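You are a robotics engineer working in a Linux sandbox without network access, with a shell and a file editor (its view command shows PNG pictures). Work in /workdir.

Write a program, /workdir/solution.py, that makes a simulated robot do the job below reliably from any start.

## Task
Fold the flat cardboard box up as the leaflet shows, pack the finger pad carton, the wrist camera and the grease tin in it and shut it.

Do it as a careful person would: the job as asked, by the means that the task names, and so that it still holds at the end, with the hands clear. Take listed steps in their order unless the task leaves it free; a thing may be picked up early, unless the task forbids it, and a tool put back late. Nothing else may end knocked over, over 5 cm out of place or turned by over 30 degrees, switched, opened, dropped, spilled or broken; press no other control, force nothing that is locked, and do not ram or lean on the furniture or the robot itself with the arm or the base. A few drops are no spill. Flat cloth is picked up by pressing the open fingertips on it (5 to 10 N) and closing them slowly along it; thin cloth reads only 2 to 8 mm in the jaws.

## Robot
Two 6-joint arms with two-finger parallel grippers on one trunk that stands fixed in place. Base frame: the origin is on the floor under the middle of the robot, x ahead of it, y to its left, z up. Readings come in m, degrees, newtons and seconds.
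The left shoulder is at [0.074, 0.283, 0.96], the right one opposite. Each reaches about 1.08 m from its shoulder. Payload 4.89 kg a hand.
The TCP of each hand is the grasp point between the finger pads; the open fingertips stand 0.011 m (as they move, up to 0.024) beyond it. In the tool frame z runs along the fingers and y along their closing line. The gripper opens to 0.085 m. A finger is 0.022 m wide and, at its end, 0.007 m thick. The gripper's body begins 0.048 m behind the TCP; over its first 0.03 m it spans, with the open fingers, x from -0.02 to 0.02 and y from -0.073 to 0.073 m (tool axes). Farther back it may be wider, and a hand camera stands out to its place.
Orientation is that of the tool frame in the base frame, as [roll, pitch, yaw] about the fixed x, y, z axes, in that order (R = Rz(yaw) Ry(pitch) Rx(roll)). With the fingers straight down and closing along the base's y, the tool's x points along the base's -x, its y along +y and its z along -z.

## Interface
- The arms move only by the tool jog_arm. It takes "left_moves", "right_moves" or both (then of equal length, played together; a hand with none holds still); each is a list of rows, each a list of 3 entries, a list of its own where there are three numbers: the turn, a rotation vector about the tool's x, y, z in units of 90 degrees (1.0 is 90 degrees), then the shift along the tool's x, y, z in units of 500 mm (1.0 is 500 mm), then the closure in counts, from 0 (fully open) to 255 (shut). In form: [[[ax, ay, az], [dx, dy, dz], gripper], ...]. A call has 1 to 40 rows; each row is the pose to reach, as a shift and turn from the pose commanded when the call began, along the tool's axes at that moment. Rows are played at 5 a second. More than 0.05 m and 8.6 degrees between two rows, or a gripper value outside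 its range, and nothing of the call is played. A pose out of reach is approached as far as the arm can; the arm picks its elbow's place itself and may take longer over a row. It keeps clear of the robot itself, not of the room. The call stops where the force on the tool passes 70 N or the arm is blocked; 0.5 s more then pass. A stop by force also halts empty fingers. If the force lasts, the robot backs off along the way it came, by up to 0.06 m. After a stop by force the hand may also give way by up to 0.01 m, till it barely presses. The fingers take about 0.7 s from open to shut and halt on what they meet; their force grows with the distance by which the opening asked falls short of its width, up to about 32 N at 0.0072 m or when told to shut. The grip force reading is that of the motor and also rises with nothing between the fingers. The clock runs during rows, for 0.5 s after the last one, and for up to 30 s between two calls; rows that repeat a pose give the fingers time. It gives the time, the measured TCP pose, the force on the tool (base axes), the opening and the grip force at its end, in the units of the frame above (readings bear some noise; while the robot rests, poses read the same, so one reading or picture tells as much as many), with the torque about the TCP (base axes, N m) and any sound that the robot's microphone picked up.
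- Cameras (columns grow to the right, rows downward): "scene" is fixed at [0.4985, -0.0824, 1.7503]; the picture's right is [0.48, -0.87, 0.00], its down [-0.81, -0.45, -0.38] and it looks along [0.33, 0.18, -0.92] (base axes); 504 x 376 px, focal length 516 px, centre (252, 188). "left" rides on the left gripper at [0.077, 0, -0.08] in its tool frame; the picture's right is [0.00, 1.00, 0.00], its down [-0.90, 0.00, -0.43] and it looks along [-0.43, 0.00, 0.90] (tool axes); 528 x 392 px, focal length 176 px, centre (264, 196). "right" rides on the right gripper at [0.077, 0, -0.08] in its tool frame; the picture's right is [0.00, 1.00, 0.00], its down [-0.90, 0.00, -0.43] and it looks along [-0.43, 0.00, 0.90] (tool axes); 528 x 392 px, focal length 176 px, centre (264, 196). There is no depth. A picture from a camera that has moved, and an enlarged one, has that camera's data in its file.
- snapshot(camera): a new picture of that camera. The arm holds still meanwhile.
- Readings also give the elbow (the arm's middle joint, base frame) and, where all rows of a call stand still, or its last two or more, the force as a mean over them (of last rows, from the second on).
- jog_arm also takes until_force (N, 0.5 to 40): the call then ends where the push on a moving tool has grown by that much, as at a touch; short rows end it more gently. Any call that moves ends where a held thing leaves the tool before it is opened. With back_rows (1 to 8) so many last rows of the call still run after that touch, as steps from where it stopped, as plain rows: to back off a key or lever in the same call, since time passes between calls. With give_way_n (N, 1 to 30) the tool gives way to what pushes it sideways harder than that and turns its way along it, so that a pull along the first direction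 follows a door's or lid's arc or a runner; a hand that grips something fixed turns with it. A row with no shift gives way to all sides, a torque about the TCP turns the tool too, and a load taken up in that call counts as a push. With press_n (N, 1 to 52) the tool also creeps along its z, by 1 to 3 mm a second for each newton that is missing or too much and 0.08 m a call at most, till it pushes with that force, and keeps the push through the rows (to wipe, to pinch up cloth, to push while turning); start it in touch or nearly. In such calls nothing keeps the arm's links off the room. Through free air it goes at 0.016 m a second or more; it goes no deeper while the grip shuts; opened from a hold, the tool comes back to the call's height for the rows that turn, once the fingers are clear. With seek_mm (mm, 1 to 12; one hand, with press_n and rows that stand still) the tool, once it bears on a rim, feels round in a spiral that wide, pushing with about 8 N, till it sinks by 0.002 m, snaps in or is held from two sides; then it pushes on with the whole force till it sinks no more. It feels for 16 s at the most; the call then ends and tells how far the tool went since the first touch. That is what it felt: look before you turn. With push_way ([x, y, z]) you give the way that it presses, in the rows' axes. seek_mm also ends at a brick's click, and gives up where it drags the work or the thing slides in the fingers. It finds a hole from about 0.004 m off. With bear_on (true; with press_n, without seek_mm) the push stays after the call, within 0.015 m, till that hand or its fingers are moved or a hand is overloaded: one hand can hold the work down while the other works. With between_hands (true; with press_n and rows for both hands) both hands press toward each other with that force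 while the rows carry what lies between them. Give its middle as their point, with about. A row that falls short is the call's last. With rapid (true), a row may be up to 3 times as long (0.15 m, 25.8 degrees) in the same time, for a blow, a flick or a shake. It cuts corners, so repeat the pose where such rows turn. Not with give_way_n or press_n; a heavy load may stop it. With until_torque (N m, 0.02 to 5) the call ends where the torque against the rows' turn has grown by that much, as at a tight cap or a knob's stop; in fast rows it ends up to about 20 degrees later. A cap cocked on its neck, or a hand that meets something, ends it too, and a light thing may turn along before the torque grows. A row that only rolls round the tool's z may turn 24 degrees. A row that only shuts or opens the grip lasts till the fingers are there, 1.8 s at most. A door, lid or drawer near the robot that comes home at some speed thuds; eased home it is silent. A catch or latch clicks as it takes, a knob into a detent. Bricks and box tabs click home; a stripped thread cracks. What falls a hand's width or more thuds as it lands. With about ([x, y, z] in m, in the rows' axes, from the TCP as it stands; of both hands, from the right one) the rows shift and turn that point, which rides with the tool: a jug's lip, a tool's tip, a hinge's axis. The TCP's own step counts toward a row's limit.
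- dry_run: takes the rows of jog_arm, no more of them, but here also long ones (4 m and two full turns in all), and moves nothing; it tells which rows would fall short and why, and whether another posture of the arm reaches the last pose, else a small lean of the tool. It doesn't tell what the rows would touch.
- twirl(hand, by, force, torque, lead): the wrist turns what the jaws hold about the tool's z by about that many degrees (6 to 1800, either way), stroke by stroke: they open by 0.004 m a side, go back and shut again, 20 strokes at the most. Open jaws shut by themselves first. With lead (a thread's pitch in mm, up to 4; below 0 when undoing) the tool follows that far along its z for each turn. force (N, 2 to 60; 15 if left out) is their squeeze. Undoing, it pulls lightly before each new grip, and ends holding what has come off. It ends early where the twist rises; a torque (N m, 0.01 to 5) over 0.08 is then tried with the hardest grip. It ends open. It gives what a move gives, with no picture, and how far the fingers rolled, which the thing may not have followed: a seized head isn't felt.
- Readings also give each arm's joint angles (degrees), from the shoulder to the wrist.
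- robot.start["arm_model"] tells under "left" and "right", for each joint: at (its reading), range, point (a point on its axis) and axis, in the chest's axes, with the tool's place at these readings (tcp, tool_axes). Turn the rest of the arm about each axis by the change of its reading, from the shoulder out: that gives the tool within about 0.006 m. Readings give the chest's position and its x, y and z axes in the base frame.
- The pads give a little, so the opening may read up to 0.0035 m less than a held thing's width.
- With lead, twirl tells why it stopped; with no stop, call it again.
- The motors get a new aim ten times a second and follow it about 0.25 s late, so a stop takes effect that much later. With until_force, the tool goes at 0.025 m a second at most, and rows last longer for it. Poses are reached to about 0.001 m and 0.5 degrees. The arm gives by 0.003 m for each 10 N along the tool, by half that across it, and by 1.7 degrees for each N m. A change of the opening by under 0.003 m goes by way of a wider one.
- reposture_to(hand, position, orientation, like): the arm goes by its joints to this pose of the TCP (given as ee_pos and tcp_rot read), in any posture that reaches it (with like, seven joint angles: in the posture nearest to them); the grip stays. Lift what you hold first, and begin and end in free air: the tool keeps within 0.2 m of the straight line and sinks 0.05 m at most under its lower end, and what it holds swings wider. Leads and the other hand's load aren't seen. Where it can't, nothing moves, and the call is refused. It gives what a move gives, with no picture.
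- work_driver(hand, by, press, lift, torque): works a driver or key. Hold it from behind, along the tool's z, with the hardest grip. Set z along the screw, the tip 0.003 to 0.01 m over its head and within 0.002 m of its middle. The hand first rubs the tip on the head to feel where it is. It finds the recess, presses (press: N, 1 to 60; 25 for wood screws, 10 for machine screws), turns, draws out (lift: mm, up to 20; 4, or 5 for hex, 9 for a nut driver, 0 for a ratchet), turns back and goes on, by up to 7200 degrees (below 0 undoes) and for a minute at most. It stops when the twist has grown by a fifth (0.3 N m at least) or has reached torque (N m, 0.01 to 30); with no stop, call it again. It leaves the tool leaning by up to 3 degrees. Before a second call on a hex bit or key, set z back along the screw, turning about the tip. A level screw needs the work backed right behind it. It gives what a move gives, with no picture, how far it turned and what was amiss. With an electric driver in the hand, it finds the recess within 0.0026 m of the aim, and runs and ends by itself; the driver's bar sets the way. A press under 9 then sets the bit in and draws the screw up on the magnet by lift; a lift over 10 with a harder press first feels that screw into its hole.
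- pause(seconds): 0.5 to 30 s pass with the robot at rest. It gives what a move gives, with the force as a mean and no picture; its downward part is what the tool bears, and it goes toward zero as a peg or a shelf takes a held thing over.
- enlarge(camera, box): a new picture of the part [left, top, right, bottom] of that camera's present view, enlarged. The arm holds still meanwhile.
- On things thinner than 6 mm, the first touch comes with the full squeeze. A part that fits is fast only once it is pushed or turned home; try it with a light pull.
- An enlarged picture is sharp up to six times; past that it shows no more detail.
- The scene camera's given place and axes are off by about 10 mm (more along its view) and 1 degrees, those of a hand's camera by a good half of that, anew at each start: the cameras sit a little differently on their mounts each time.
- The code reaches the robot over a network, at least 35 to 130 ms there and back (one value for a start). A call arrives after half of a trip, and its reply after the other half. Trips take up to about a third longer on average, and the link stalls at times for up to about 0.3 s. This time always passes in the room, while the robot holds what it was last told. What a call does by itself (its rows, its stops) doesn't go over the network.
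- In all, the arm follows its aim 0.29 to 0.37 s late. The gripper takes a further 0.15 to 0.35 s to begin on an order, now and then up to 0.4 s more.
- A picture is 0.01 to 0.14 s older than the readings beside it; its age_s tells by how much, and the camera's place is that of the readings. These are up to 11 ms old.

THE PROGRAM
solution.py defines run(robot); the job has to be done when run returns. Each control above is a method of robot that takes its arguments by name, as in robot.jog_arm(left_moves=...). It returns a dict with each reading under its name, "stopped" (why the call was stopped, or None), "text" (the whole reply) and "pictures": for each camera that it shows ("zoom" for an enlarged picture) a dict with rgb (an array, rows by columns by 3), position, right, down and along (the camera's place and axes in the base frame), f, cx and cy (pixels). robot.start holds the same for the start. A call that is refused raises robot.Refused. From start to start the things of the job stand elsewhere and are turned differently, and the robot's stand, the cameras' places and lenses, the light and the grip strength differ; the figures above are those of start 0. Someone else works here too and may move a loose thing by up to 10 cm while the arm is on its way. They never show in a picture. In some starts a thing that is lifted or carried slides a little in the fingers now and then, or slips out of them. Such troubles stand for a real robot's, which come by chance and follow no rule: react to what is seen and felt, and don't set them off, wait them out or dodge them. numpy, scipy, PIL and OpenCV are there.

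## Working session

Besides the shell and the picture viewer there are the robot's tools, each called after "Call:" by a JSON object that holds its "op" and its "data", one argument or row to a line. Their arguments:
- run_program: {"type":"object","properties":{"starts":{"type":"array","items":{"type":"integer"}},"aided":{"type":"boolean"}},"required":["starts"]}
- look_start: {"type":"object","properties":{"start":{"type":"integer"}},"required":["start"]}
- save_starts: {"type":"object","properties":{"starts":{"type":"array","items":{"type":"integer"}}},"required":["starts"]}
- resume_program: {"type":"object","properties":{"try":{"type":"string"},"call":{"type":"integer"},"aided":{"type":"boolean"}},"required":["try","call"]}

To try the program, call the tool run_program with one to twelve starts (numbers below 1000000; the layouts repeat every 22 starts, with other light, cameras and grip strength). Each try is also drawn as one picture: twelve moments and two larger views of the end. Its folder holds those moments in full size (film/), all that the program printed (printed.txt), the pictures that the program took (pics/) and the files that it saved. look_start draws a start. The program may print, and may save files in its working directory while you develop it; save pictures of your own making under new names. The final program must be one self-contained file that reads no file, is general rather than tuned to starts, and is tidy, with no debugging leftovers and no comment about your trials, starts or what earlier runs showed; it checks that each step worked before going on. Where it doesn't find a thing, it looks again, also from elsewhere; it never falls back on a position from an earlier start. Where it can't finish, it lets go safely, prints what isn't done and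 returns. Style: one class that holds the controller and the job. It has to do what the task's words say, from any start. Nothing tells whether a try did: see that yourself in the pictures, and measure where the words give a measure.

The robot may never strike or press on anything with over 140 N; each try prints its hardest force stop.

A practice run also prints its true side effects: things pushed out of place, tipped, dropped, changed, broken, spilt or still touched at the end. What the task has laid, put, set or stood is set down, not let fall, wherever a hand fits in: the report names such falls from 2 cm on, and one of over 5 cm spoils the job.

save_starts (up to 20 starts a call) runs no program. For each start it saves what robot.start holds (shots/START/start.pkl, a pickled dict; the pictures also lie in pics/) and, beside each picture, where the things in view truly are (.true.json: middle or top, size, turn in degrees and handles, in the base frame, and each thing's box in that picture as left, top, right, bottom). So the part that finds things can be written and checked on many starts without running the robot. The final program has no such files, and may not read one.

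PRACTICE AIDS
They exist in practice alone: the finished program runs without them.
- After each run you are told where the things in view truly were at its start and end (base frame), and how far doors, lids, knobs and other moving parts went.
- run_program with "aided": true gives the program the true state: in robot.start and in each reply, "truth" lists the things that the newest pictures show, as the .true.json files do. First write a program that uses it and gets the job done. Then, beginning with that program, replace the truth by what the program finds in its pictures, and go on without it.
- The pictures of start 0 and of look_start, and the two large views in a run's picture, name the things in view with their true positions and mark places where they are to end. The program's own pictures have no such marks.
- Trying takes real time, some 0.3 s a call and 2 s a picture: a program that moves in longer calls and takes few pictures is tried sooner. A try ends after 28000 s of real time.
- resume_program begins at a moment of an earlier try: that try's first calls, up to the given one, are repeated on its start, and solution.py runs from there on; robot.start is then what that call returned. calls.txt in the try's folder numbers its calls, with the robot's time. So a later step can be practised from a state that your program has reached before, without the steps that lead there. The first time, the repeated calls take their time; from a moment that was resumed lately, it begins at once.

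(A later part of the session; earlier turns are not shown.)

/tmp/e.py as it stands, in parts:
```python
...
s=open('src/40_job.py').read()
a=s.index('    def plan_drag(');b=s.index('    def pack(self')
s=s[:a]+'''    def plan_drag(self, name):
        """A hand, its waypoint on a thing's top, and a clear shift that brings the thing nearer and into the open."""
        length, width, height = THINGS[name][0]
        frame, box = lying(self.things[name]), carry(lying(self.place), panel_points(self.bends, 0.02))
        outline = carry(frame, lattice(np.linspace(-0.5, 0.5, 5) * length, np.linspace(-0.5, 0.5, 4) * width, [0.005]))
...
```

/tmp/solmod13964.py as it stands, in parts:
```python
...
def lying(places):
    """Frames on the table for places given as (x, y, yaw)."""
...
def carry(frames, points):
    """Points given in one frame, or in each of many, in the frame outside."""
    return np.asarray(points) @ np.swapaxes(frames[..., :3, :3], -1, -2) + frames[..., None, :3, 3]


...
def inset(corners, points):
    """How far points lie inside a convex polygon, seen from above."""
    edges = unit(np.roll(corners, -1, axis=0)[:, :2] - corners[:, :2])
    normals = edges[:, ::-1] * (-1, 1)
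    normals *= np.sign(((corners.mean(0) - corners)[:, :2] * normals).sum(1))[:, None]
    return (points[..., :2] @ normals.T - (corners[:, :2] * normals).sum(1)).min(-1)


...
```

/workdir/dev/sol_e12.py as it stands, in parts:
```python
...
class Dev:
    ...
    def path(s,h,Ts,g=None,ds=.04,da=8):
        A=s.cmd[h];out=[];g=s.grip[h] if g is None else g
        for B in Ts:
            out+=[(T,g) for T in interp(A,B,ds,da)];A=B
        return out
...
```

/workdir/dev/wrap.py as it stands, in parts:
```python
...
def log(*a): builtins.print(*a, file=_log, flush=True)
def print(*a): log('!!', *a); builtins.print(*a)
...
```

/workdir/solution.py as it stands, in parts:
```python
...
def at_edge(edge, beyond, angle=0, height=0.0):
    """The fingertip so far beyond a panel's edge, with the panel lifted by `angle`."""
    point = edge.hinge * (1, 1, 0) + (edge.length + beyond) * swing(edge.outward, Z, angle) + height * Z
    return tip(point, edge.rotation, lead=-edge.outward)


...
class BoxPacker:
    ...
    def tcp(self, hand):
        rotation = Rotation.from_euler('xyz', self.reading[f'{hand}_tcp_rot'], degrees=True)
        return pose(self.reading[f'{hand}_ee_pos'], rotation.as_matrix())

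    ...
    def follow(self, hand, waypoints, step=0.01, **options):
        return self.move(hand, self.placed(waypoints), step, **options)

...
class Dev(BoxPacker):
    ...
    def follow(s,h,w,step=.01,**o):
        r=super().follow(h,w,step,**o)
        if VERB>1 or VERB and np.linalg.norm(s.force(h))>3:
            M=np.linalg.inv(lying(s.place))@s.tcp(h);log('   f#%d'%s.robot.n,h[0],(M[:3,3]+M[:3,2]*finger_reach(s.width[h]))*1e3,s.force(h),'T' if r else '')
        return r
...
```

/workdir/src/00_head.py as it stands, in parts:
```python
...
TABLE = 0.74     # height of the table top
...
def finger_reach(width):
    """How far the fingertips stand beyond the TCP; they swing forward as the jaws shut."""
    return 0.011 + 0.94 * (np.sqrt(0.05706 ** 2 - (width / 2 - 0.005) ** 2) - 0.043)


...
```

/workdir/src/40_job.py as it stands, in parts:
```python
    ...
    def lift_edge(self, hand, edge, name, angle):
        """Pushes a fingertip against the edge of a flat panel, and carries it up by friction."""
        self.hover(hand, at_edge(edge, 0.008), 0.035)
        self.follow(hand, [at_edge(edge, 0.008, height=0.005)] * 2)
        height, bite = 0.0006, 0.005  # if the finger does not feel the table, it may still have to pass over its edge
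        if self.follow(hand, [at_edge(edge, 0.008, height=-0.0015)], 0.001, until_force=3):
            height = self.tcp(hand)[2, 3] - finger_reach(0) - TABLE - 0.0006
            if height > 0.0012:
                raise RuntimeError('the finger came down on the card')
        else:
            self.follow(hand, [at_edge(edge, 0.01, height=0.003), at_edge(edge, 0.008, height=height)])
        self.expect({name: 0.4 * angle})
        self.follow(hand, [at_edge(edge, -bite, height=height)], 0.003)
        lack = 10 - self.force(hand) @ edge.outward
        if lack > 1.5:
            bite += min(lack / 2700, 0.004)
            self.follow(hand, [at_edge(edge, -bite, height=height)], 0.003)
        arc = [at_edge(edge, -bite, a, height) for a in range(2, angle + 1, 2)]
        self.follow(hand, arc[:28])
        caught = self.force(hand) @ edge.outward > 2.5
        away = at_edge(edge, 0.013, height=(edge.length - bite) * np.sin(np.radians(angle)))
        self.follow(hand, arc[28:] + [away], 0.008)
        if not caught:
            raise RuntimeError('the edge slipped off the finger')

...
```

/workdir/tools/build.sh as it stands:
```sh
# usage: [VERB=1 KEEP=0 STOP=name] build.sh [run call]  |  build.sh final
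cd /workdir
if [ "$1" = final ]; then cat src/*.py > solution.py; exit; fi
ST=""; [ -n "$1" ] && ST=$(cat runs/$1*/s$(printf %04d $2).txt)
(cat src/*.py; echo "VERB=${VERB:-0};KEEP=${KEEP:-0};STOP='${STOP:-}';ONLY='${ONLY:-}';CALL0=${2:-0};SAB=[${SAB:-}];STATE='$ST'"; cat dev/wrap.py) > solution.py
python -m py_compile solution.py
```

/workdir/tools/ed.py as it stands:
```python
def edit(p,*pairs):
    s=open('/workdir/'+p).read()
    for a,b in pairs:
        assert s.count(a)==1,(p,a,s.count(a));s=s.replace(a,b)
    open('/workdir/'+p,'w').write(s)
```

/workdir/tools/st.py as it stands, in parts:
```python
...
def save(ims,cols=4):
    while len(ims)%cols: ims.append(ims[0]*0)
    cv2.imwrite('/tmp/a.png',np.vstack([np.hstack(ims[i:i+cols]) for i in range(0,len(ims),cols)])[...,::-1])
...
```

```bash
cd /workdir && grep -E "^ *(36[5-9]|37[0-8])\b" runs/045_start295/calls.txt | cut -c1-420; echo; grep -E "^ *(35[5-9]|36[0-4])\b" runs/040_start118/calls.txt | cut -c1-420; grep -n -A22 "^def at_edge" src/05_paths.py; grep -n -B1 -A25 "^def sweep_path" src/05_paths.py
```

```text
365 811.8 s jog_arm
366 813.5 s jog_arm
367 815.5 s jog_arm
368 817.6 s jog_arm
369 820.1 s jog_arm
370 821.8 s jog_arm
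371 822.6 s jog_arm
372 822.7 s snapshot
373 822.8 s snapshot
374 825.0 s jog_arm
375 827.0 s jog_arm
376 828.1 s jog_arm
377 829.8 s jog_arm
378 831.6 s jog_arm

355 782.1 s jog_arm
356 784.6 s jog_arm
357 786.2 s jog_arm
358 787.1 s jog_arm
359 787.2 s snapshot
360 787.3 s snapshot
361 789.5 s jog_arm
362 790.9 s jog_arm
363 792.6 s jog_arm
364 794.3 s jog_arm
7:def at_edge(edge, beyond, angle=0, height=0.0):
8-    """The fingertip so far beyond a panel's edge, with the panel lifted by `angle`."""
9-    point = edge.hinge * (1, 1, 0) + (edge.length + beyond) * swing(edge.outward, Z, angle) + height * Z
10-    return tip(point, edge.rotation, lead=-edge.outward)
11-
12-
13-def sweep_path(edge, farthest):
14-    """Gets behind a lifted panel, lays it over to `farthest` and lets it come back."""
15-    def behind(angle):
16-        radius = edge.length - 0.011
17-        point = edge.hinge - CARD / 2 * swing(edge.outward, Z, angle + 90)
18-        if angle < 90:
19-            point = point + edge.length * swing(edge.outward, Z, angle) - np.interp(angle, [45, 90], [0.015, 0.011]) * Z
20-        else:
21-            point = point + radius * swing(edge.outward, Z, angle)
22-        return tip(point, edge.rotation, lead=-edge.outward)
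23-
24-    path = [behind(angle) for angle in np.r_[np.linspace(24, farthest, 36), np.linspace(farthest, farthest / 2.3, 12)]]
25-    return [shifted(path[0], 0.012 * edge.outward)] + path + [shifted(path[-1], 0.015 * edge.outward + 0.02 * Z)]
26-
27-
28-def ear_path(sx, sy, rotation):
29-    """Walks a finger round an ear's hinge from outside till the ear lies along its side, and lets it come back."""
12-
13:def sweep_path(edge, farthest):
14-    """Gets behind a lifted panel, lays it over to `farthest` and lets it come back."""
15-    def behind(angle):
16-        radius = edge.length - 0.011
17-        point = edge.hinge - CARD / 2 * swing(edge.outward, Z, angle + 90)
18-        if angle < 90:
19-            point = point + edge.length * swing(edge.outward, Z, angle) - np.interp(angle, [45, 90], [0.015, 0.011]) * Z
20-        else:
21-            point = point + radius * swing(edge.outward, Z, angle)
22-        return tip(point, edge.rotation, lead=-edge.outward)
23-
24-    path = [behind(angle) for angle in np.r_[np.linspace(24, farthest, 36), np.linspace(farthest, farthest / 2.3, 12)]]
25-    return [shifted(path[0], 0.012 * edge.outward)] + path + [shifted(path[-1], 0.015 * edge.outward + 0.02 * Z)]
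26-
27-
28-def ear_path(sx, sy, rotation):
29-    """Walks a finger round an ear's hinge from outside till the ear lies along its side, and lets it come back."""
30-    def behind(angle, distance=0.0):
31-        along, face = swing(sy * Y, -sx * X, angle), swing(sy * Y, -sx * X, angle + 90)
32-        distance += CARD / 2 + abs(face @ rotation[:, :2]) @ (0.011, 0.007)
33-        return tip(np.array([sx * 0.0915, sy * 0.0832, 0.016]) + 0.04 * along - distance * face, rotation)
34-
35-    angles = np.r_[np.linspace(-50, 170, 36), np.linspace(170, 72, 10)]
36-    return [behind(-50, 0.008)] + [behind(angle) for angle in angles]
37-
38-
```

```bash
cd /workdir && cat src/*.py > /tmp/sol.py && cat > /tmp/chk.py <<'E'
import sys,glob,re,pickle,zlib,base64
sys.path.insert(0,'/tmp')
from sol import *
for d in sorted(glob.glob('runs/04[035]_*')):
    try: L=open(d+'/log.txt').read()
    except: continue
    m=re.findall(r'^folding the flap #(\d+)',L,re.M)
    if not m: continue
    st=pickle.loads(zlib.decompress(base64.b64decode(open(d+'/s%04d.txt'%int(m[0])).read())))
    p=carry(lying(st['place']),[(x,0.355,0) for x in (-.007,0,.007)]+[(0,.347,0)])
    print(d,len(m),(inset(st['table'],p)*1e3).round(1),[l[21:60] for l in L.split('\n') if l.startswith('!! folding the flap')])
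E
python /tmp/chk.py
```

```text
runs/040_start117 1 [13.1 19.8 22.3 22.1] []
runs/040_start118 2 [16.6 15.7 14.8 23.6] ['stopped in row 4 (left hand): the force']
runs/040_start119 1 [19.2 17.3 15.4 25. ] []
runs/040_start120 1 [ 96.3  97.7  99.1 105.5] []
runs/040_start121 1 [45.7 47.  48.4 54.9] []
runs/040_start122 1 [77.4 80.1 82.7 87.5] []
runs/040_start123 1 [ -7.6  -9.  -10.4  -1.1] []
runs/040_start124 1 [56.1 56.8 57.5 64.8] []
runs/040_start125 1 [29.2 31.8 34.3 39.2] []
runs/040_start126 1 [31.4 29.9 28.4 37.7] []
runs/040_start127 1 [ 6.3  6.8  7.3 14.8] []
runs/040_start129 1 [-88.8 -88.3 -87.9 -80.3] []
runs/043_start223 1 [16.  15.2 14.4 23.1] []
runs/043_start224 1 [42.  42.4 42.9 50.4] []
runs/043_start225 1 [-1.3 -1.8 -2.4  6.1] []
runs/043_start264 1 [-7.5 -5.2 -2.9  2.4] []
runs/043_start266 1 [-13.8 -14.4 -14.9  -6.4] []
runs/043_start267 1 [17.9 16.8 15.7 24.7] []
runs/043_start268 1 [39.8 40.3 40.7 48.2] []
runs/043_start282 1 [52.8 53.5 54.1 61.5] []
runs/043_start284 1 [ 5.6  6.5  7.4 14.4] []
runs/045_start286 1 [-16.8 -14.7 -12.6  -7. ] []
runs/045_start287 1 [35.3 38.  40.7 45.4] []
runs/045_start290 1 [26.5 26.8 27.1 34.8] []
runs/045_start293 1 [-17.2 -15.2 -13.1  -7.5] []
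runs/045_start295 2 [20.6 18.5 16.4 26.1] ['stopped in row 4 (left hand): the force']
runs/045_start298 1 [60.2 62.8 65.4 70.2] []
runs/045_start299 1 [ 1.3 -0.2 -1.6  7.6] []
runs/045_start302 1 [18.9 17.8 16.6 25.6] []
runs/045_start303 2 [-4.2 -3.8 -3.5  4.1] ['the edge slipped off the finger']
runs/045_start305 1 [-89.2 -88.8 -88.4 -80.8] []
```

```bash
cd /workdir && ls runs/045_start295/pics | sed -n '1,400p' | tr '\n' ' ' | cut -c1-1500; grep -n -A32 "def find_table\|def fit_table" src/20_vision.py | head -70
```

```text
000_left.json 000_left.png 000_right.json 000_right.png 000_scene.json 000_scene.png 001_scene.json 001_scene.png 002_left.json 002_left.png 003_right.json 003_right.png 007_scene.json 007_scene.png 008_left.json 008_left.png 009_right.json 009_right.png 011_left.json 011_left.png 014_left.json 014_left.png 016_left.json 016_left.png 019_left.json 019_left.png 023_right.json 023_right.png 026_right.json 026_right.png 028_right.json 028_right.png 031_right.json 031_right.png 037_left.json 037_left.png 038_right.json 038_right.png 048_left.json 048_left.png 049_right.json 049_right.png 065_scene.json 065_scene.png 066_left.json 066_left.png 067_right.json 067_right.png 072_left.json 072_left.png 073_right.json 073_right.png 082_scene.json 082_scene.png 083_left.json 083_left.png 084_right.json 084_right.png 088_left.json 088_left.png 089_right.json 089_right.png 099_left.json 099_left.png 100_right.json 100_right.png 114_scene.json 114_scene.png 115_left.json 115_left.png 116_right.json 116_right.png 120_left.json 120_left.png 121_right.json 121_right.png 130_left.json 130_left.png 131_right.json 131_right.png 141_scene.json 141_scene.png 142_left.json 142_left.png 143_right.json 143_right.png 147_left.json 147_left.png 148_right.json 148_right.png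 157_left.json 157_left.png 158_right.json 158_right.png 167_scene.json 167_scene.png 168_left.json 168_left.png 169_right.json 169_right.png 173_left.json 173_left.png 174_right.json 174_right.png 183_left.json 183_left.png 184_right
```

```bash
cd /workdir && ls runs/045_start295/pics | grep -E "^3[78]" | tr '\n' ' '; python - <<'E'
from PIL import Image
import glob
f=sorted(glob.glob('/workdir/runs/045_start295/pics/37[23]_left.png'))+sorted(glob.glob('/workdir/runs/045_start295/pics/38[0-3]_left.png'))
print(f)
im=[Image.open(x) for x in f]
o=Image.new('RGB',(528*len(im),392))
for i,x in enumerate(im): o.paste(x,(528*i,0))
o.resize((o.width*3//2,o.height*3//2)).save('/tmp/a.png')
E
grep -n "self.table" src/20_vision.py
```

```text
370_right.json 370_right.png 378_left.json 378_left.png 379_right.json 379_right.png []
36:        if self.table is None:
39:            spots = spots[inset(self.table, spots) > 0.01]
157:        self.table = carry(lying(place), [(0, 0, 0), (1.4, 0, 0), (1.4, 0.65, 0), (0, 0.65, 0)])
181:        middle, clues = self.table.mean(0), []
204:        standing = (inset(self.table, GRID) > 0.004) & (cv2.dilate(under, np.ones((3, 3))) == 0)
240:        body, tint = sums[1:] * (inset(self.table, spots) > -0.01) / np.maximum(sums[0], 1e4)Traceback (most recent call last):
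  File "<stdin>", line 8, in <module>
    im = self.im.resize(size, resample, box)
ValueError: height and width must be > 0
```

View /tmp/a.png

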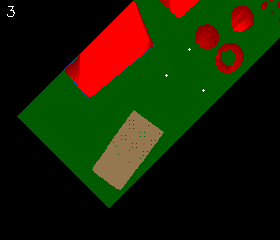

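```bash
cd /workdir && ls runs/045_start295/pics | grep -E "^3[6-9].*png" | tr '\n' ' '; grep -n snapshot runs/045_start295/calls.txt | awk '$1 ~ /:3[5-9]/' | tr '\n' ';' | cut -c1-700; python - <<'E'
from PIL import Image
import glob
f=['/workdir/runs/045_start295/pics/378_left.png','/workdir/runs/045_start295/pics/379_right.png']
im=[Image.open(x) for x in f]
o=Image.new('RGB',(528*len(im),392))
for i,x in enumerate(im): o.paste(x,(528*i,0))
o.resize((o.width*3//2,o.height*3//2)).save('/tmp/a.png')
E
sed -n 140,160p src/20_vision.py
```

```text
363_scene.png 364_left.png 365_right.png 369_left.png 370_right.png 378_left.png 379_right.png 392_scene.png 393_left.png 394_right.png 398_left.png 399_right.png 39:39 122.6 s snapshot;357:357 799.5 s snapshot;358:358 799.6 s snapshot;359:359 799.7 s snapshot;363:363 809.1 s snapshot;364:364 809.2 s snapshot;372:372 822.7 s snapshot;373:373 822.8 s snapshot;381:381 839.7 s snapshot;382:382 839.8 s snapshot;383:383 839.9 s snapshot;387:387 850.9 s snapshot;388:388 851.0 s snapshot;396:396 865.1 s snapshot;397:397 865.2 s snapshot;
    def is_locked(self, name):
        """The rolled front wall holds itself and the sides square."""
        return self.bends.get('inner wall') == 90 and name not in SHUT

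    def map_table(self, views):
        """Finds the table's corner by the lid, from the green inside its two edges and none outside."""
        along = np.linspace(0.02, 1, 25)
        inside, outside = (np.r_[lattice(0.9 * along, offsets, [0]), lattice(offsets, 0.45 * along[::2], [0])]
                           for offsets in ([0.01, 0.03, 0.07], [-0.01, -0.03, -0.07]))
        clues = []
        for view in views:
            green = (2 * np.maximum(view['table'], 0.6 * view['card']) - 1) * view['clear']
            clues += [(view, green, inside), (view, -green, outside)]
        middle = np.append(carry(lying(self.place), [(-0.15, 0.4, 0)])[0, :2], self.place[2] - 90)
        place, score = best_place(clues, middle, (0.4, 0.4, 60), (0.03, 0.03, 6))
        if score < 0.25 * len(views):
            raise RuntimeError("the table's edges are not to be seen")
        self.table = carry(lying(place), [(0, 0, 0), (1.4, 0, 0), (1.4, 0.65, 0), (0, 0.65, 0)])

    def map_easel(self, views):
        """Finds the leaflet's leaning board beyond the far side of the blank, and notes the easel's heights."""
```

View /tmp/a.png

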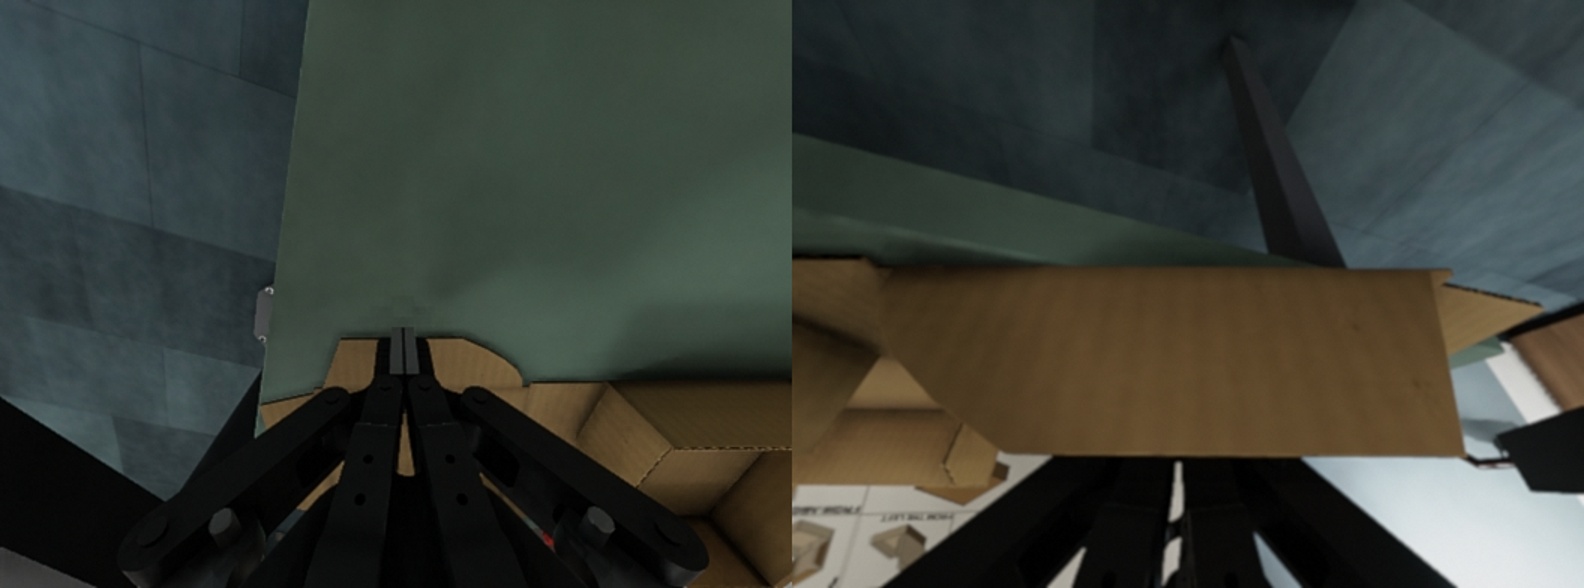

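```bash
cd /workdir && cat runs/045_start295/pics/378_left.json | cut -c1-600; ls runs/045_start295/pics | grep -E "^4[0-9].*png" | tr '\n' ' '; ls runs/045_start295/pics | tail -3; tail -2 runs/045_start295/calls.txt; grep -c snapshot runs/045_start295/calls.txt; ls runs/045_start295/pics | grep -c png
```

```text
{"position": [0.518, 0.3357, 0.8777], "right": [0.8868, -0.4621, 0.0019], "down": [-0.4184, -0.8013, 0.4276], "along": [-0.196, -0.38, -0.904], "f": 175.5, "cx": 264.0, "cy": 196.0, "age_s": 0.044}
407_left.png 408_right.png 416_scene.png 417_left.png 418_right.png 422_left.png 423_right.png 431_left.png 432_right.png 445_scene.png 446_left.png 447_right.png 451_left.png 452_right.png 460_left.png 461_right.png 471_scene.png 472_left.png 473_right.png 479_right.png 487_left.png 488_right.png 494_right.png 498_scene.png 499_left.png 585_left.png
586_right.json
586_right.png
545 1194.8 s snapshot
546 1194.9 s snapshot
152
155
```

```bash
cd /workdir && python - <<'E'
from PIL import Image
f=['/workdir/runs/045_start295/pics/%s.png'%k for k in('407_left','431_left')]
im=[Image.open(x) for x in f]
o=Image.new('RGB',(528*len(im),392))
for i,x in enumerate(im): o.paste(x,(528*i,0))
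o.resize((o.width*3//2,o.height*3//2)).save('/tmp/a.png')
E
cat runs/045_start295/pics/407_left.json
```

```text
{"position": [0.2274, 0.2258, 0.8773], "right": [0.4578, 0.889, -0.0016], "down": [0.8056, -0.414, 0.4238], "along": [0.3761, -0.1952, -0.9057], "f": 175.5, "cx": 264.0, "cy": 196.0, "age_s": 0.042}
```

View /tmp/a.png

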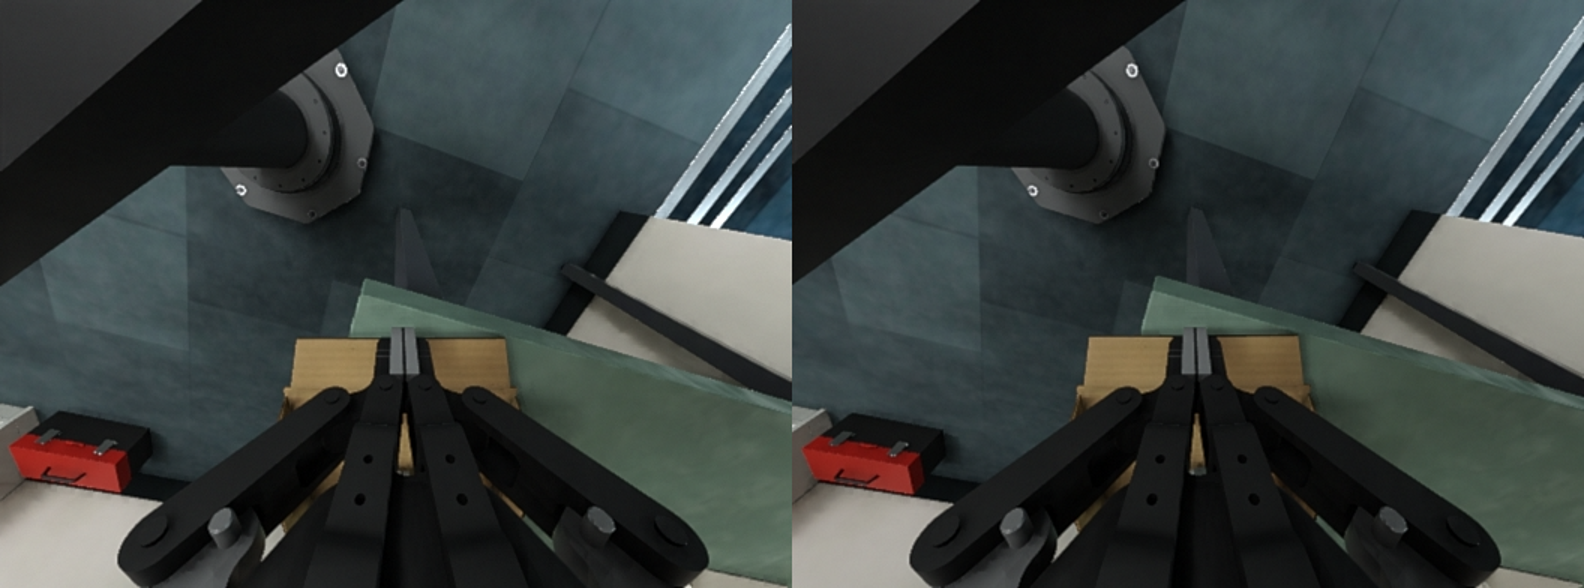

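```bash
cd /workdir && cat > /tmp/chk.py <<'E'
import sys,glob,re,pickle,zlib,base64
sys.path.insert(0,'/tmp')
from sol import *
from collections import Counter
P={'folding the near side':(-.1525,0),'folding the far side':(.1525,0),'rolling the front wall':(0,-.2045),'folding the near wing':(-.14,.237),'folding the far wing':(.14,.237),'folding the flap':(0,.355)}
C=Counter()
for d in sorted(glob.glob('runs/0[34]*_*')):
    try: L=open(d+'/log.txt').read()
    except: continue
    if int(d[5:8])<39: continue
    for blk in re.split(r'\n(?=\S[^\n]* #\d+ t=)',L):
        m=re.match(r'(.*) #(\d+) t=',blk)
        if not m or m[1] not in P or 'slide' in blk: continue
        try: st=pickle.loads(zlib.decompress(base64.b64decode(open(d+'/s%04d.txt'%int(m[2])).read())))
        except Exception as e: continue
        i=inset(st['table'],carry(lying(st['place']),[(*P[m[1]],0)]))[0]*1e3
        mode='off' if i<0 else 'straddle' if i<27 else 'on'
        err=re.search(r'!! .*?: (.{0,25})',blk)
        C[m[1],mode,err[1] if err else 'ok']+=1
for k in sorted(C): print(k,C[k])
E
python /tmp/chk.py
```

```text
('folding the far side', 'on', 'ok') 10
('folding the far wing', 'on', 'ok') 40
('folding the far wing', 'on', 'the edge slipped off the ') 1
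('folding the flap', 'off', 'ok') 11
('folding the flap', 'off', 'the edge slipped off the ') 1
('folding the flap', 'on', 'ok') 14
('folding the flap', 'straddle', 'ok') 13
('folding the flap', 'straddle', 'stopped in row 4 (left ha') 2
('folding the near side', 'off', 'ok') 3
('folding the near side', 'on', 'ok') 25
('folding the near side', 'straddle', 'ok') 12
('folding the near wing', 'off', 'ok') 23
('folding the near wing', 'on', 'ok') 12
('folding the near wing', 'straddle', 'ok') 6
('rolling the front wall', 'on', 'SABOTAGE') 1
('rolling the front wall', 'on', 'ok') 37
('rolling the front wall', 'on', 'rolling the front wall fa') 1
('rolling the front wall', 'on', 'stopped in row 7 (left ha') 2
('rolling the front wall', 'on', 'the box has moved') 1
('rolling the front wall', 'on', 'the tabs did not click in') 4
('rolling the front wall', 'straddle', 'ok') 2
```

```bash
cd /workdir && cp solution.py dev/solution_045_dev.py && cat src/*.py > dev/solution_045.py && python - <<'E'
import sys; sys.path.insert(0,'tools')
from ed import edit
edit('src/40_job.py',("""        height, bite = 0.0006, 0.005  # if the finger does not feel the table, it may still have to pass over its edge
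        if self.follow(hand, [at_edge(edge, 0.008, height=-0.0015)], 0.001, until_force=3):
            height = self.tcp(hand)[2, 3] - finger_reach(0) - TABLE - 0.0006
            if height > 0.0012:
                raise RuntimeError('the finger came down on the card')
        else:
            self.follow(hand, [at_edge(edge, 0.01, height=0.003), at_edge(edge, 0.008, height=height)])
""","""        felt = self.follow(hand, [at_edge(edge, 0.008, height=-0.0015)], 0.001, until_force=3)
        height, bite = self.tcp(hand)[2, 3] - finger_reach(0) - TABLE if felt else 0.0, 0.005
        if height > 0.0018:
            raise RuntimeError('the finger came down on the card')
        heel = carry(lying(self.place), [edge.hinge + (edge.length + 0.035) * edge.outward])
        if felt and inset(self.table, heel)[0] > 0:
            height -= 0.0006
        else:  # the finger has yet to pass over the table's edge, and must not catch on it
            height += 0.0006
            self.follow(hand, [at_edge(edge, 0.01, height=0.003), at_edge(edge, 0.008, height=height)])
"""))
E
grep -n -A12 "^def inset" src/00_head.py; sh tools/build.sh && timeout 300 python tools/fake.py 9 8 2>&1 | tail; sed -n 1,60p src/00_head.py
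```

```text
160:def inset(corners, points):
161-    """How far points lie inside a convex polygon, seen from above."""
162-    edges = unit(np.roll(corners, -1, axis=0)[:, :2] - corners[:, :2])
163-    normals = edges[:, ::-1] * (-1, 1)
164-    normals *= np.sign(((corners.mean(0) - corners)[:, :2] * normals).sum(1))[:, None]
165-    return (points[..., :2] @ normals.T - (corners[:, :2] * normals).sum(1)).min(-1)
166-
167-
168-# ---------------------------------------------------------------- the box
169-
170-def panel_frames(bends):
171-    """For each panel, the frame that takes its flat points to where the bent creases put them."""
172-    frames = {None: np.eye(4)}
9 fns:r17 [slide ln [-12   0 -16]] ffs:l17 fnfe:r18 fffe:r18 fnbe:l18 ffbe:l18 sns:r18 sfs:l18 rfw:r18 pfwh:l18 fnw:r18 ffw:l18 ff:l18 rl:l18 pfpc:f18 (r 0 44 [-40  36]) pwc:w18 (r 0 30 [48 44]) pgt:g18 (r 0 46 [ 48 -28]) sl:l18 348 43s
8 fns:r17 [slide rn [-6 -6 -8]] ffs:l17 fnfe:r18 fffe:r18 fnbe:l18 ffbe:l18 sns:r18 sfs:l18 rfw:r18 pfwh:l18 fnw:r18 ffw:l18 ff:l18 rl:l18 pfpc:f18 (r 0 44 [-40  36]) pwc:w18 (r 0 30 [48 44]) pgt:g18 (r 23 46 [ 55 -28]) sl:l18 347 44s
"""Folds a flat mailer box, packs three things into it and shuts it.

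The card springs back, so each crease is bent well past its place by one hand
while the other holds the box down. Every step is written in the box's own
frame: the origin lies on the table under the middle of the box's floor, y
points to the lid and x to the far side. Before each step the box is measured
with the cameras and, if the arms have no room for the step, slid to where they
have. Lengths are in metres, angles in degrees, forces in newtons.
"""
import itertools
import re
from collections import Counter, namedtuple
from contextlib import contextmanager
from functools import partial

import cv2
import numpy as np
from scipy.optimize import least_squares
from scipy.spatial.transform import Rotation

X, Y, Z = np.eye(3)
HANDS = ('left', 'right')
OTHER = {'left': 'right', 'right': 'left'}
ARM_BASE = {'left': np.array([0.06, 0.42, 0.96]), 'right': np.array([0.06, -0.42, 0.96])}
WIDE = 0.0853    # the jaws' full opening
AMPLE = 0.018    # a margin of so much leaves nothing to be wished
TRIES = 8        # so often a step is tried
TABLE = 0.74     # height of the table top
CARD = 0.003     # thickness of the card
WALL = 0.0565    # height of the finished box
FREE_HEIGHTS = (0.13, 0.19, 0.075, 0.26, 0.34)  # where the TCP may cross the table, the best first
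CARRY_HEIGHTS = (0.095, 0.13, 0.19, 0.26)       # the same with a thing in the hand
SIDES = {'near': -1, 'far': 1}
ENDS = {'front': -1, 'back': 1}

# The board of the leaflet's easel: half its width, how far back its top leans, its height.
EASEL = (0.21, 0.135, 0.265)
EASEL_DEPTH = 0.193

# The tennis ball (its radius, the height of its middle) and its dish (radius, height), which mirrors the table.
BALL, DISH = (0.033, 0.037), (0.046, 0.028)

# The things to pack: their length, width and height, and the colour that they are told by.
THINGS = {
    'finger pad carton': ((0.070, 0.044, 0.020), 'orange'),
    'wrist camera': ((0.052, 0.030, 0.019), 'black'),
    'grease tin': ((0.046, 0.046, 0.019), 'blue'),
}

# The grid on which the table and what stands on it are mapped.
CELL, LEVEL = 0.005, 0.01
GRID = np.stack(np.meshgrid(np.arange(0, 1.5, CELL), np.arange(-1.1, 0.9, CELL), [TABLE], indexing='ij'), -1)[:, :, 0]


def make_panels():
    """The flat blank, written in mm: name -> (parent, a point of the hinge, the way out from it, corners)."""
    panels = {}

    def add(name, parent, hinge, outward, corners, signs=(1, 1)):
        corners = np.array([(x * signs[0], y * signs[1], 1.5) for x, y in corners]) / 1000
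```

```bash
cd /workdir && sh tools/build.sh final && python -m py_compile solution.py && awk 'length>120' solution.py | wc -l && grep -n "truth\|open(\|log(" solution.py; md5sum solution.py; cp solution.py dev/solution_046.py
```

```text
0
671:        red, green, blue = np.moveaxis(np.log(rgb + 4), -1, 0)
26508528a9e0140fce7c845eb884f938  solution.py
```

Call:
{"op": "run_program", "data": {
  "starts": [330,332,333,335,336,338,339,340,341,343,344,345],
  "aided": false
}}

```text
start 330: the program ran to its end; ended at 1215 s after 544 calls; force stops 0; side effects: none; picture: runs/046_start330/film.png
truly, at the start (base frame, m): flat cardboard box middle [0.761, 0.127, 0.741], turned 29.0 degrees; finger pad carton middle [1.01, 0.1, 0.75], turned 165.0 degrees; flat cardboard box inside top [0.761, 0.128, 0.743], turned 29.0 degrees; wrist camera middle [1.053, -0.234, 0.749], turned -40.0 degrees; grease tin middle [0.874, -0.104, 0.749], turned -3.0 degrees; flat cardboard box left lid wing middle [0.557, 0.27, 0.741], turned to 0.0 degrees (shut 90.0, open 0.0); flat cardboard box lid middle [0.653, 0.32, 0.741], turned to 0.0 degrees (shut 90.0, open 0.0); flat cardboard box lid flap middle [0.602, 0.41, 0.741], turned to 0.0 degrees (shut 90.0, open 0.0); flat cardboard box left back ear middle [0.603, 0.167, 0.741], turned to 0.0 degrees (shut 90.0, open 0.0); flat cardboard box back wall middle [0.706, 0.226, 0.741], turned to -0.0 degrees (shut 90.0, open 0.0); flat cardboard box right lid wing middle [0.745, 0.376, 0.741], turned to 0.0 degrees (shut 90.0, open 0.0); flat cardboard box right back ear middle [0.809, 0.283, 0.741], turned to 0.0 degrees (shut 90.0, open 0.0); flat cardboard box left side middle [0.659, 0.069, 0.741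], turned to 0.0 degrees (shut 90.0, open 0.0); flat cardboard box left front ear middle [0.714, -0.029, 0.741], turned to -0.0 degrees (shut 90.0, open 0.0)
truly, at the end (base frame, m): flat cardboard box left lid wing middle [0.603, 0.086, 0.773], turned to 88.4 degrees (shut 90.0, open 0.0); flat cardboard box left side middle [0.602, 0.081, 0.768], turned to 89.4 degrees (shut 90.0, open 0.0); flat cardboard box wall top middle [0.722, 0.052, 0.795], turned to 86.7 degrees (shut 90.0, open 0.0); flat cardboard box back wall middle [0.64, 0.202, 0.768], turned to 87.6 degrees (shut 90.0, open 0.0); flat cardboard box lid middle [0.679, 0.131, 0.794], turned to 93.0 degrees (shut 90.0, open 0.0); flat cardboard box lid flap middle [0.718, 0.059, 0.771], turned to 86.8 degrees (shut 90.0, open 0.0); flat cardboard box inner wall middle [0.72, 0.055, 0.769], turned to 92.5 degrees (shut 90.0, open 0.0); flat cardboard box front wall middle [0.724, 0.049, 0.768], turned to 89.5 degrees (shut 90.0, open 0.0); flat cardboard box right side middle [0.762, 0.169, 0.768], turned to 89.4 degrees (shut 90.0, open 0.0)
truly, parts that move: flat cardboard box left lid wing turns from 90 (shut) to 0 (open) degrees: 0 at the start, 0 to 169.9 on the way, 88.4 at the end; flat cardboard box lid turns from 90 (shut) to 0 (open) degrees: 0 at the start, -0.7 to 93 on the way, 93 at the end; flat cardboard box lid flap turns from 90 (shut) to 0 (open) degrees: 0 at the start, 0 to 112.6 on the way, 86.8 at the end; flat cardboard box left back ear turns from 90 (shut) to 0 (open) degrees: 0 at the start, -45.1 to 134.2 on the way, 89.6 at the end; flat cardboard box back wall turns from 90 (shut) to 0 (open) degrees: -0 at the start, -1.8 to 90.5 on the way, 87.6 at the end; flat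 cardboard box right lid wing turns from 90 (shut) to 0 (open) degrees: 0 at the start, 0 to 172 on the way, 88.8 at the end; flat cardboard box right back ear turns from 90 (shut) to 0 (open) degrees: 0 at the start, -36.2 to 134.5 on the way, 89.6 at the end; flat cardboard box left side turns from 90 (shut) to 0 (open) degrees: 0 at the start, 0 to 152.4 on the way, 89.4 at the end
The box is folded, packed and shut.

start 332: the program ran to its end; ended at 1260 s after 544 calls; force stops 0; side effects: none; picture: runs/046_start332/film.png
truly, at the start (base frame, m): flat cardboard box middle [0.758, 0.026, 0.741], turned 58.0 degrees; finger pad carton middle [0.856, -0.312, 0.75], turned 68.0 degrees; flat cardboard box inside top [0.756, 0.027, 0.743], turned 58.0 degrees; wrist camera middle [1.08, -0.182, 0.749], turned -78.0 degrees; grease tin middle [0.918, -0.237, 0.749], turned 24.0 degrees; flat cardboard box lid middle [0.569, 0.142, 0.741], turned to 0.0 degrees (shut 90.0, open 0.0); flat cardboard box lid flap middle [0.481, 0.196, 0.741], turned to 0.0 degrees (shut 90.0, open 0.0); flat cardboard box left lid wing middle [0.51, 0.052, 0.741], turned to 0.0 degrees (shut 90.0, open 0.0); flat cardboard box right lid wing middle [0.623, 0.235, 0.741], turned to 0.0 degrees (shut 90.0, open 0.0); flat cardboard box back wall middle [0.661, 0.085, 0.741], turned to -0.0 degrees (shut 90.0, open 0.0); flat cardboard box left side middle [0.696, -0.075, 0.741], turned to 0.0 degrees (shut 90.0, open 0.0); flat cardboard box left front ear middle [0.791, -0.134, 0.741], turned to -0.0 degrees (shut 90.0, open 0.0); flat cardboard box left back ear middle [0.6, -0.016, 0.741], turned to 0.0 degrees (shut 90.0, open 0.0); flat cardboard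 box right back ear middle [0.724, 0.185, 0.741], turned to 0.0 degrees (shut 90.0, open 0.0); box leaflet middle [0.871, 0.269, 0.873], turned -41.0 degrees; flat cardboard box right side middle [0.82, 0.126, 0.741], turned to 0.0 degrees (shut 90.0, open 0.0)
truly, at the end (base frame, m): flat cardboard box left lid wing middle [0.559, -0.101, 0.773], turned to 88.2 degrees (shut 90.0, open 0.0); flat cardboard box left side middle [0.56, -0.107, 0.768], turned to 89.3 degrees (shut 90.0, open 0.0); flat cardboard box back wall middle [0.553, 0.02, 0.768], turned to 87.6 degrees (shut 90.0, open 0.0); flat cardboard box lid middle [0.614, -0.033, 0.794], turned to 92.6 degrees (shut 90.0, open 0.0); flat cardboard box wall top middle [0.683, -0.092, 0.795], turned to 86.5 degrees (shut 90.0, open 0.0); flat cardboard box lid flap middle [0.677, -0.086, 0.772], turned to 87.1 degrees (shut 90.0, open 0.0); flat cardboard box inner wall middle [0.68, -0.089, 0.769], turned to 92.7 degrees (shut 90.0, open 0.0); flat cardboard box right lid wing middle [0.674, 0.031, 0.773], turned to 89.0 degrees (shut 90.0, open 0.0); flat cardboard box front wall middle [0.685, -0.094, 0.768], turned to 89.5 degrees (shut 90.0, open 0.0); flat cardboard box right side middle [0.679, 0.032, 0.768], turned to 89.3 degrees (shut 90.0, open 0.0)
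truly, parts that move: flat cardboard box lid turns from 90 (shut) to 0 (open) degrees: 0 at the start, -0.8 to 92.6 on the way, 92.6 at the end; flat cardboard box lid flap turns from 90 (shut) to 0 (open) degrees: 0 at the start, 0 to 110.3 on the way, 87.1 at the end; flat cardboard box left lid wing turns from 90 (shut) to 0 (open) degrees: 0 at the start, -0.7 to 166.4 on the way, 88.2 at the end; flat cardboard box right lid wing turns from 90 (shut) to 0 (open) degrees: 0 at the start, 0 to 170.9 on the way, 89 at the end; flat cardboard box back wall turns from 90 (shut) to 0 (open) degrees: -0 at the start, -1.9 to 90.5 on the way, 87.6 at the end; flat cardboard box left side turns from 90 (shut) to 0 (open) degrees: 0 at the start, 0 to 154.5 on the way, 89.3 at the end; flat cardboard box left front ear turns from 90 (shut) to 0 (open) degrees: -0 at the start, -52.8 to 131.3 on the way, 89.6 at the end; flat cardboard box left back ear turns from 90 (shut) to 0 (open) degrees: 0 at the start, -52.8 to 130.7 on the way, 89.6 at the end
The box is folded, packed and shut.

start 333: the program ran to its end; ended at 1232 s after 549 calls; force stops 0; side effects: none; picture: runs/046_start333/film.png
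truly, at the start (base frame, m): flat cardboard box middle [0.772, 0.081, 0.741], turned 64.0 degrees; finger pad carton middle [0.981, -0.083, 0.75], turned 68.0 degrees; flat cardboard box inside top [0.771, 0.082, 0.743], turned 64.0 degrees; wrist camera middle [0.902, -0.267, 0.749], turned 57.0 degrees; grease tin middle [1.084, -0.147, 0.749], turned 161.0 degrees; flat cardboard box lid middle [0.574, 0.179, 0.741], turned to 0.0 degrees (shut 90.0, open 0.0); flat cardboard box left lid wing middle [0.523, 0.084, 0.741], turned to 0.0 degrees (shut 90.0, open 0.0); flat cardboard box lid flap middle [0.481, 0.225, 0.741], turned to 0.0 degrees (shut 90.0, open 0.0); flat cardboard box back wall middle [0.671, 0.131, 0.741], turned to -0.0 degrees (shut 90.0, open 0.0); flat cardboard box right lid wing middle [0.619, 0.277, 0.741], turned to 0.0 degrees (shut 90.0, open 0.0); flat cardboard box left back ear middle [0.619, 0.025, 0.741], turned to 0.0 degrees (shut 90.0, open 0.0); flat cardboard box right back ear middle [0.724, 0.237, 0.741], turned to 0.0 degrees (shut 90.0, open 0.0); flat cardboard box left side middle [0.72, -0.025, 0.741], turned to 0.0 degrees (shut 90.0, open 0.0); flat cardboard box left front ear middle [0.821, -0.075, 0.741], turned to -0.0 degrees (shut 90.0, open 0.0); flat cardboard box right side middle [0.825, 0.187, 0.741], turned to 0.0 degrees (shut 90.0, open 0.0); flat cardboard box front wall middle [0.874, 0.03, 0.741], turned to -0.0 degrees (shut 90.0, open 0.0)
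truly, at the end (base frame, m): flat cardboard box left lid wing middle [0.62, -0.01, 0.773], turned to 88.7 degrees (shut 90.0, open 0.0); flat cardboard box left side middle [0.621, -0.015, 0.768], turned to 89.3 degrees (shut 90.0, open 0.0); flat cardboard box back wall middle [0.602, 0.11, 0.768], turned to 87.6 degrees (shut 90.0, open 0.0); flat cardboard box lid middle [0.668, 0.064, 0.794], turned to 92.7 degrees (shut 90.0, open 0.0); flat cardboard box wall top middle [0.742, 0.012, 0.795], turned to 85.3 degrees (shut 90.0, open 0.0); flat cardboard box right lid wing middle [0.721, 0.133, 0.773], turned to 89.2 degrees (shut 90.0, open 0.0); flat cardboard box right side middle [0.726, 0.135, 0.768], turned to 89.3 degrees (shut 90.0, open 0.0); flat cardboard box lid flap middle [0.735, 0.017, 0.771], turned to 87.0 degrees (shut 90.0, open 0.0); flat cardboard box inner wall middle [0.739, 0.014, 0.769], turned to 93.9 degrees (shut 90.0, open 0.0); flat cardboard box front wall middle [0.745, 0.01, 0.768], turned to 89.5 degrees (shut 90.0, open 0.0)
truly, parts that move: flat cardboard box lid turns from 90 (shut) to 0 (open) degrees: 0 at the start, -0.7 to 92.7 on the way, 92.7 at the end; flat cardboard box left lid wing turns from 90 (shut) to 0 (open) degrees: 0 at the start, 0 to 169.2 on the way, 88.7 at the end; flat cardboard box lid flap turns from 90 (shut) to 0 (open) degrees: 0 at the start, 0 to 108.6 on the way, 87 at the end; flat cardboard box back wall turns from 90 (shut) to 0 (open) degrees: -0 at the start, -1.9 to 90.5 on the way, 87.6 at the end; flat cardboard box right lid wing turns from 90 (shut) to 0 (open) degrees: 0 at the start, 0 to 172 on the way, 89.2 at the end; flat cardboard box left back ear turns from 90 (shut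) to 0 (open) degrees: 0 at the start, -46.6 to 131.9 on the way, 89.6 at the end; flat cardboard box right back ear turns from 90 (shut) to 0 (open) degrees: 0 at the start, -39.6 to 133.2 on the way, 89.6 at the end; flat cardboard box left side turns from 90 (shut) to 0 (open) degrees: 0 at the start, 0 to 152.8 on the way, 89.3 at the end
The box is folded, packed and shut.

start 335: the program ran to its end; ended at 1262 s after 538 calls; force stops 0; side effects: none; picture: runs/046_start335/film.png
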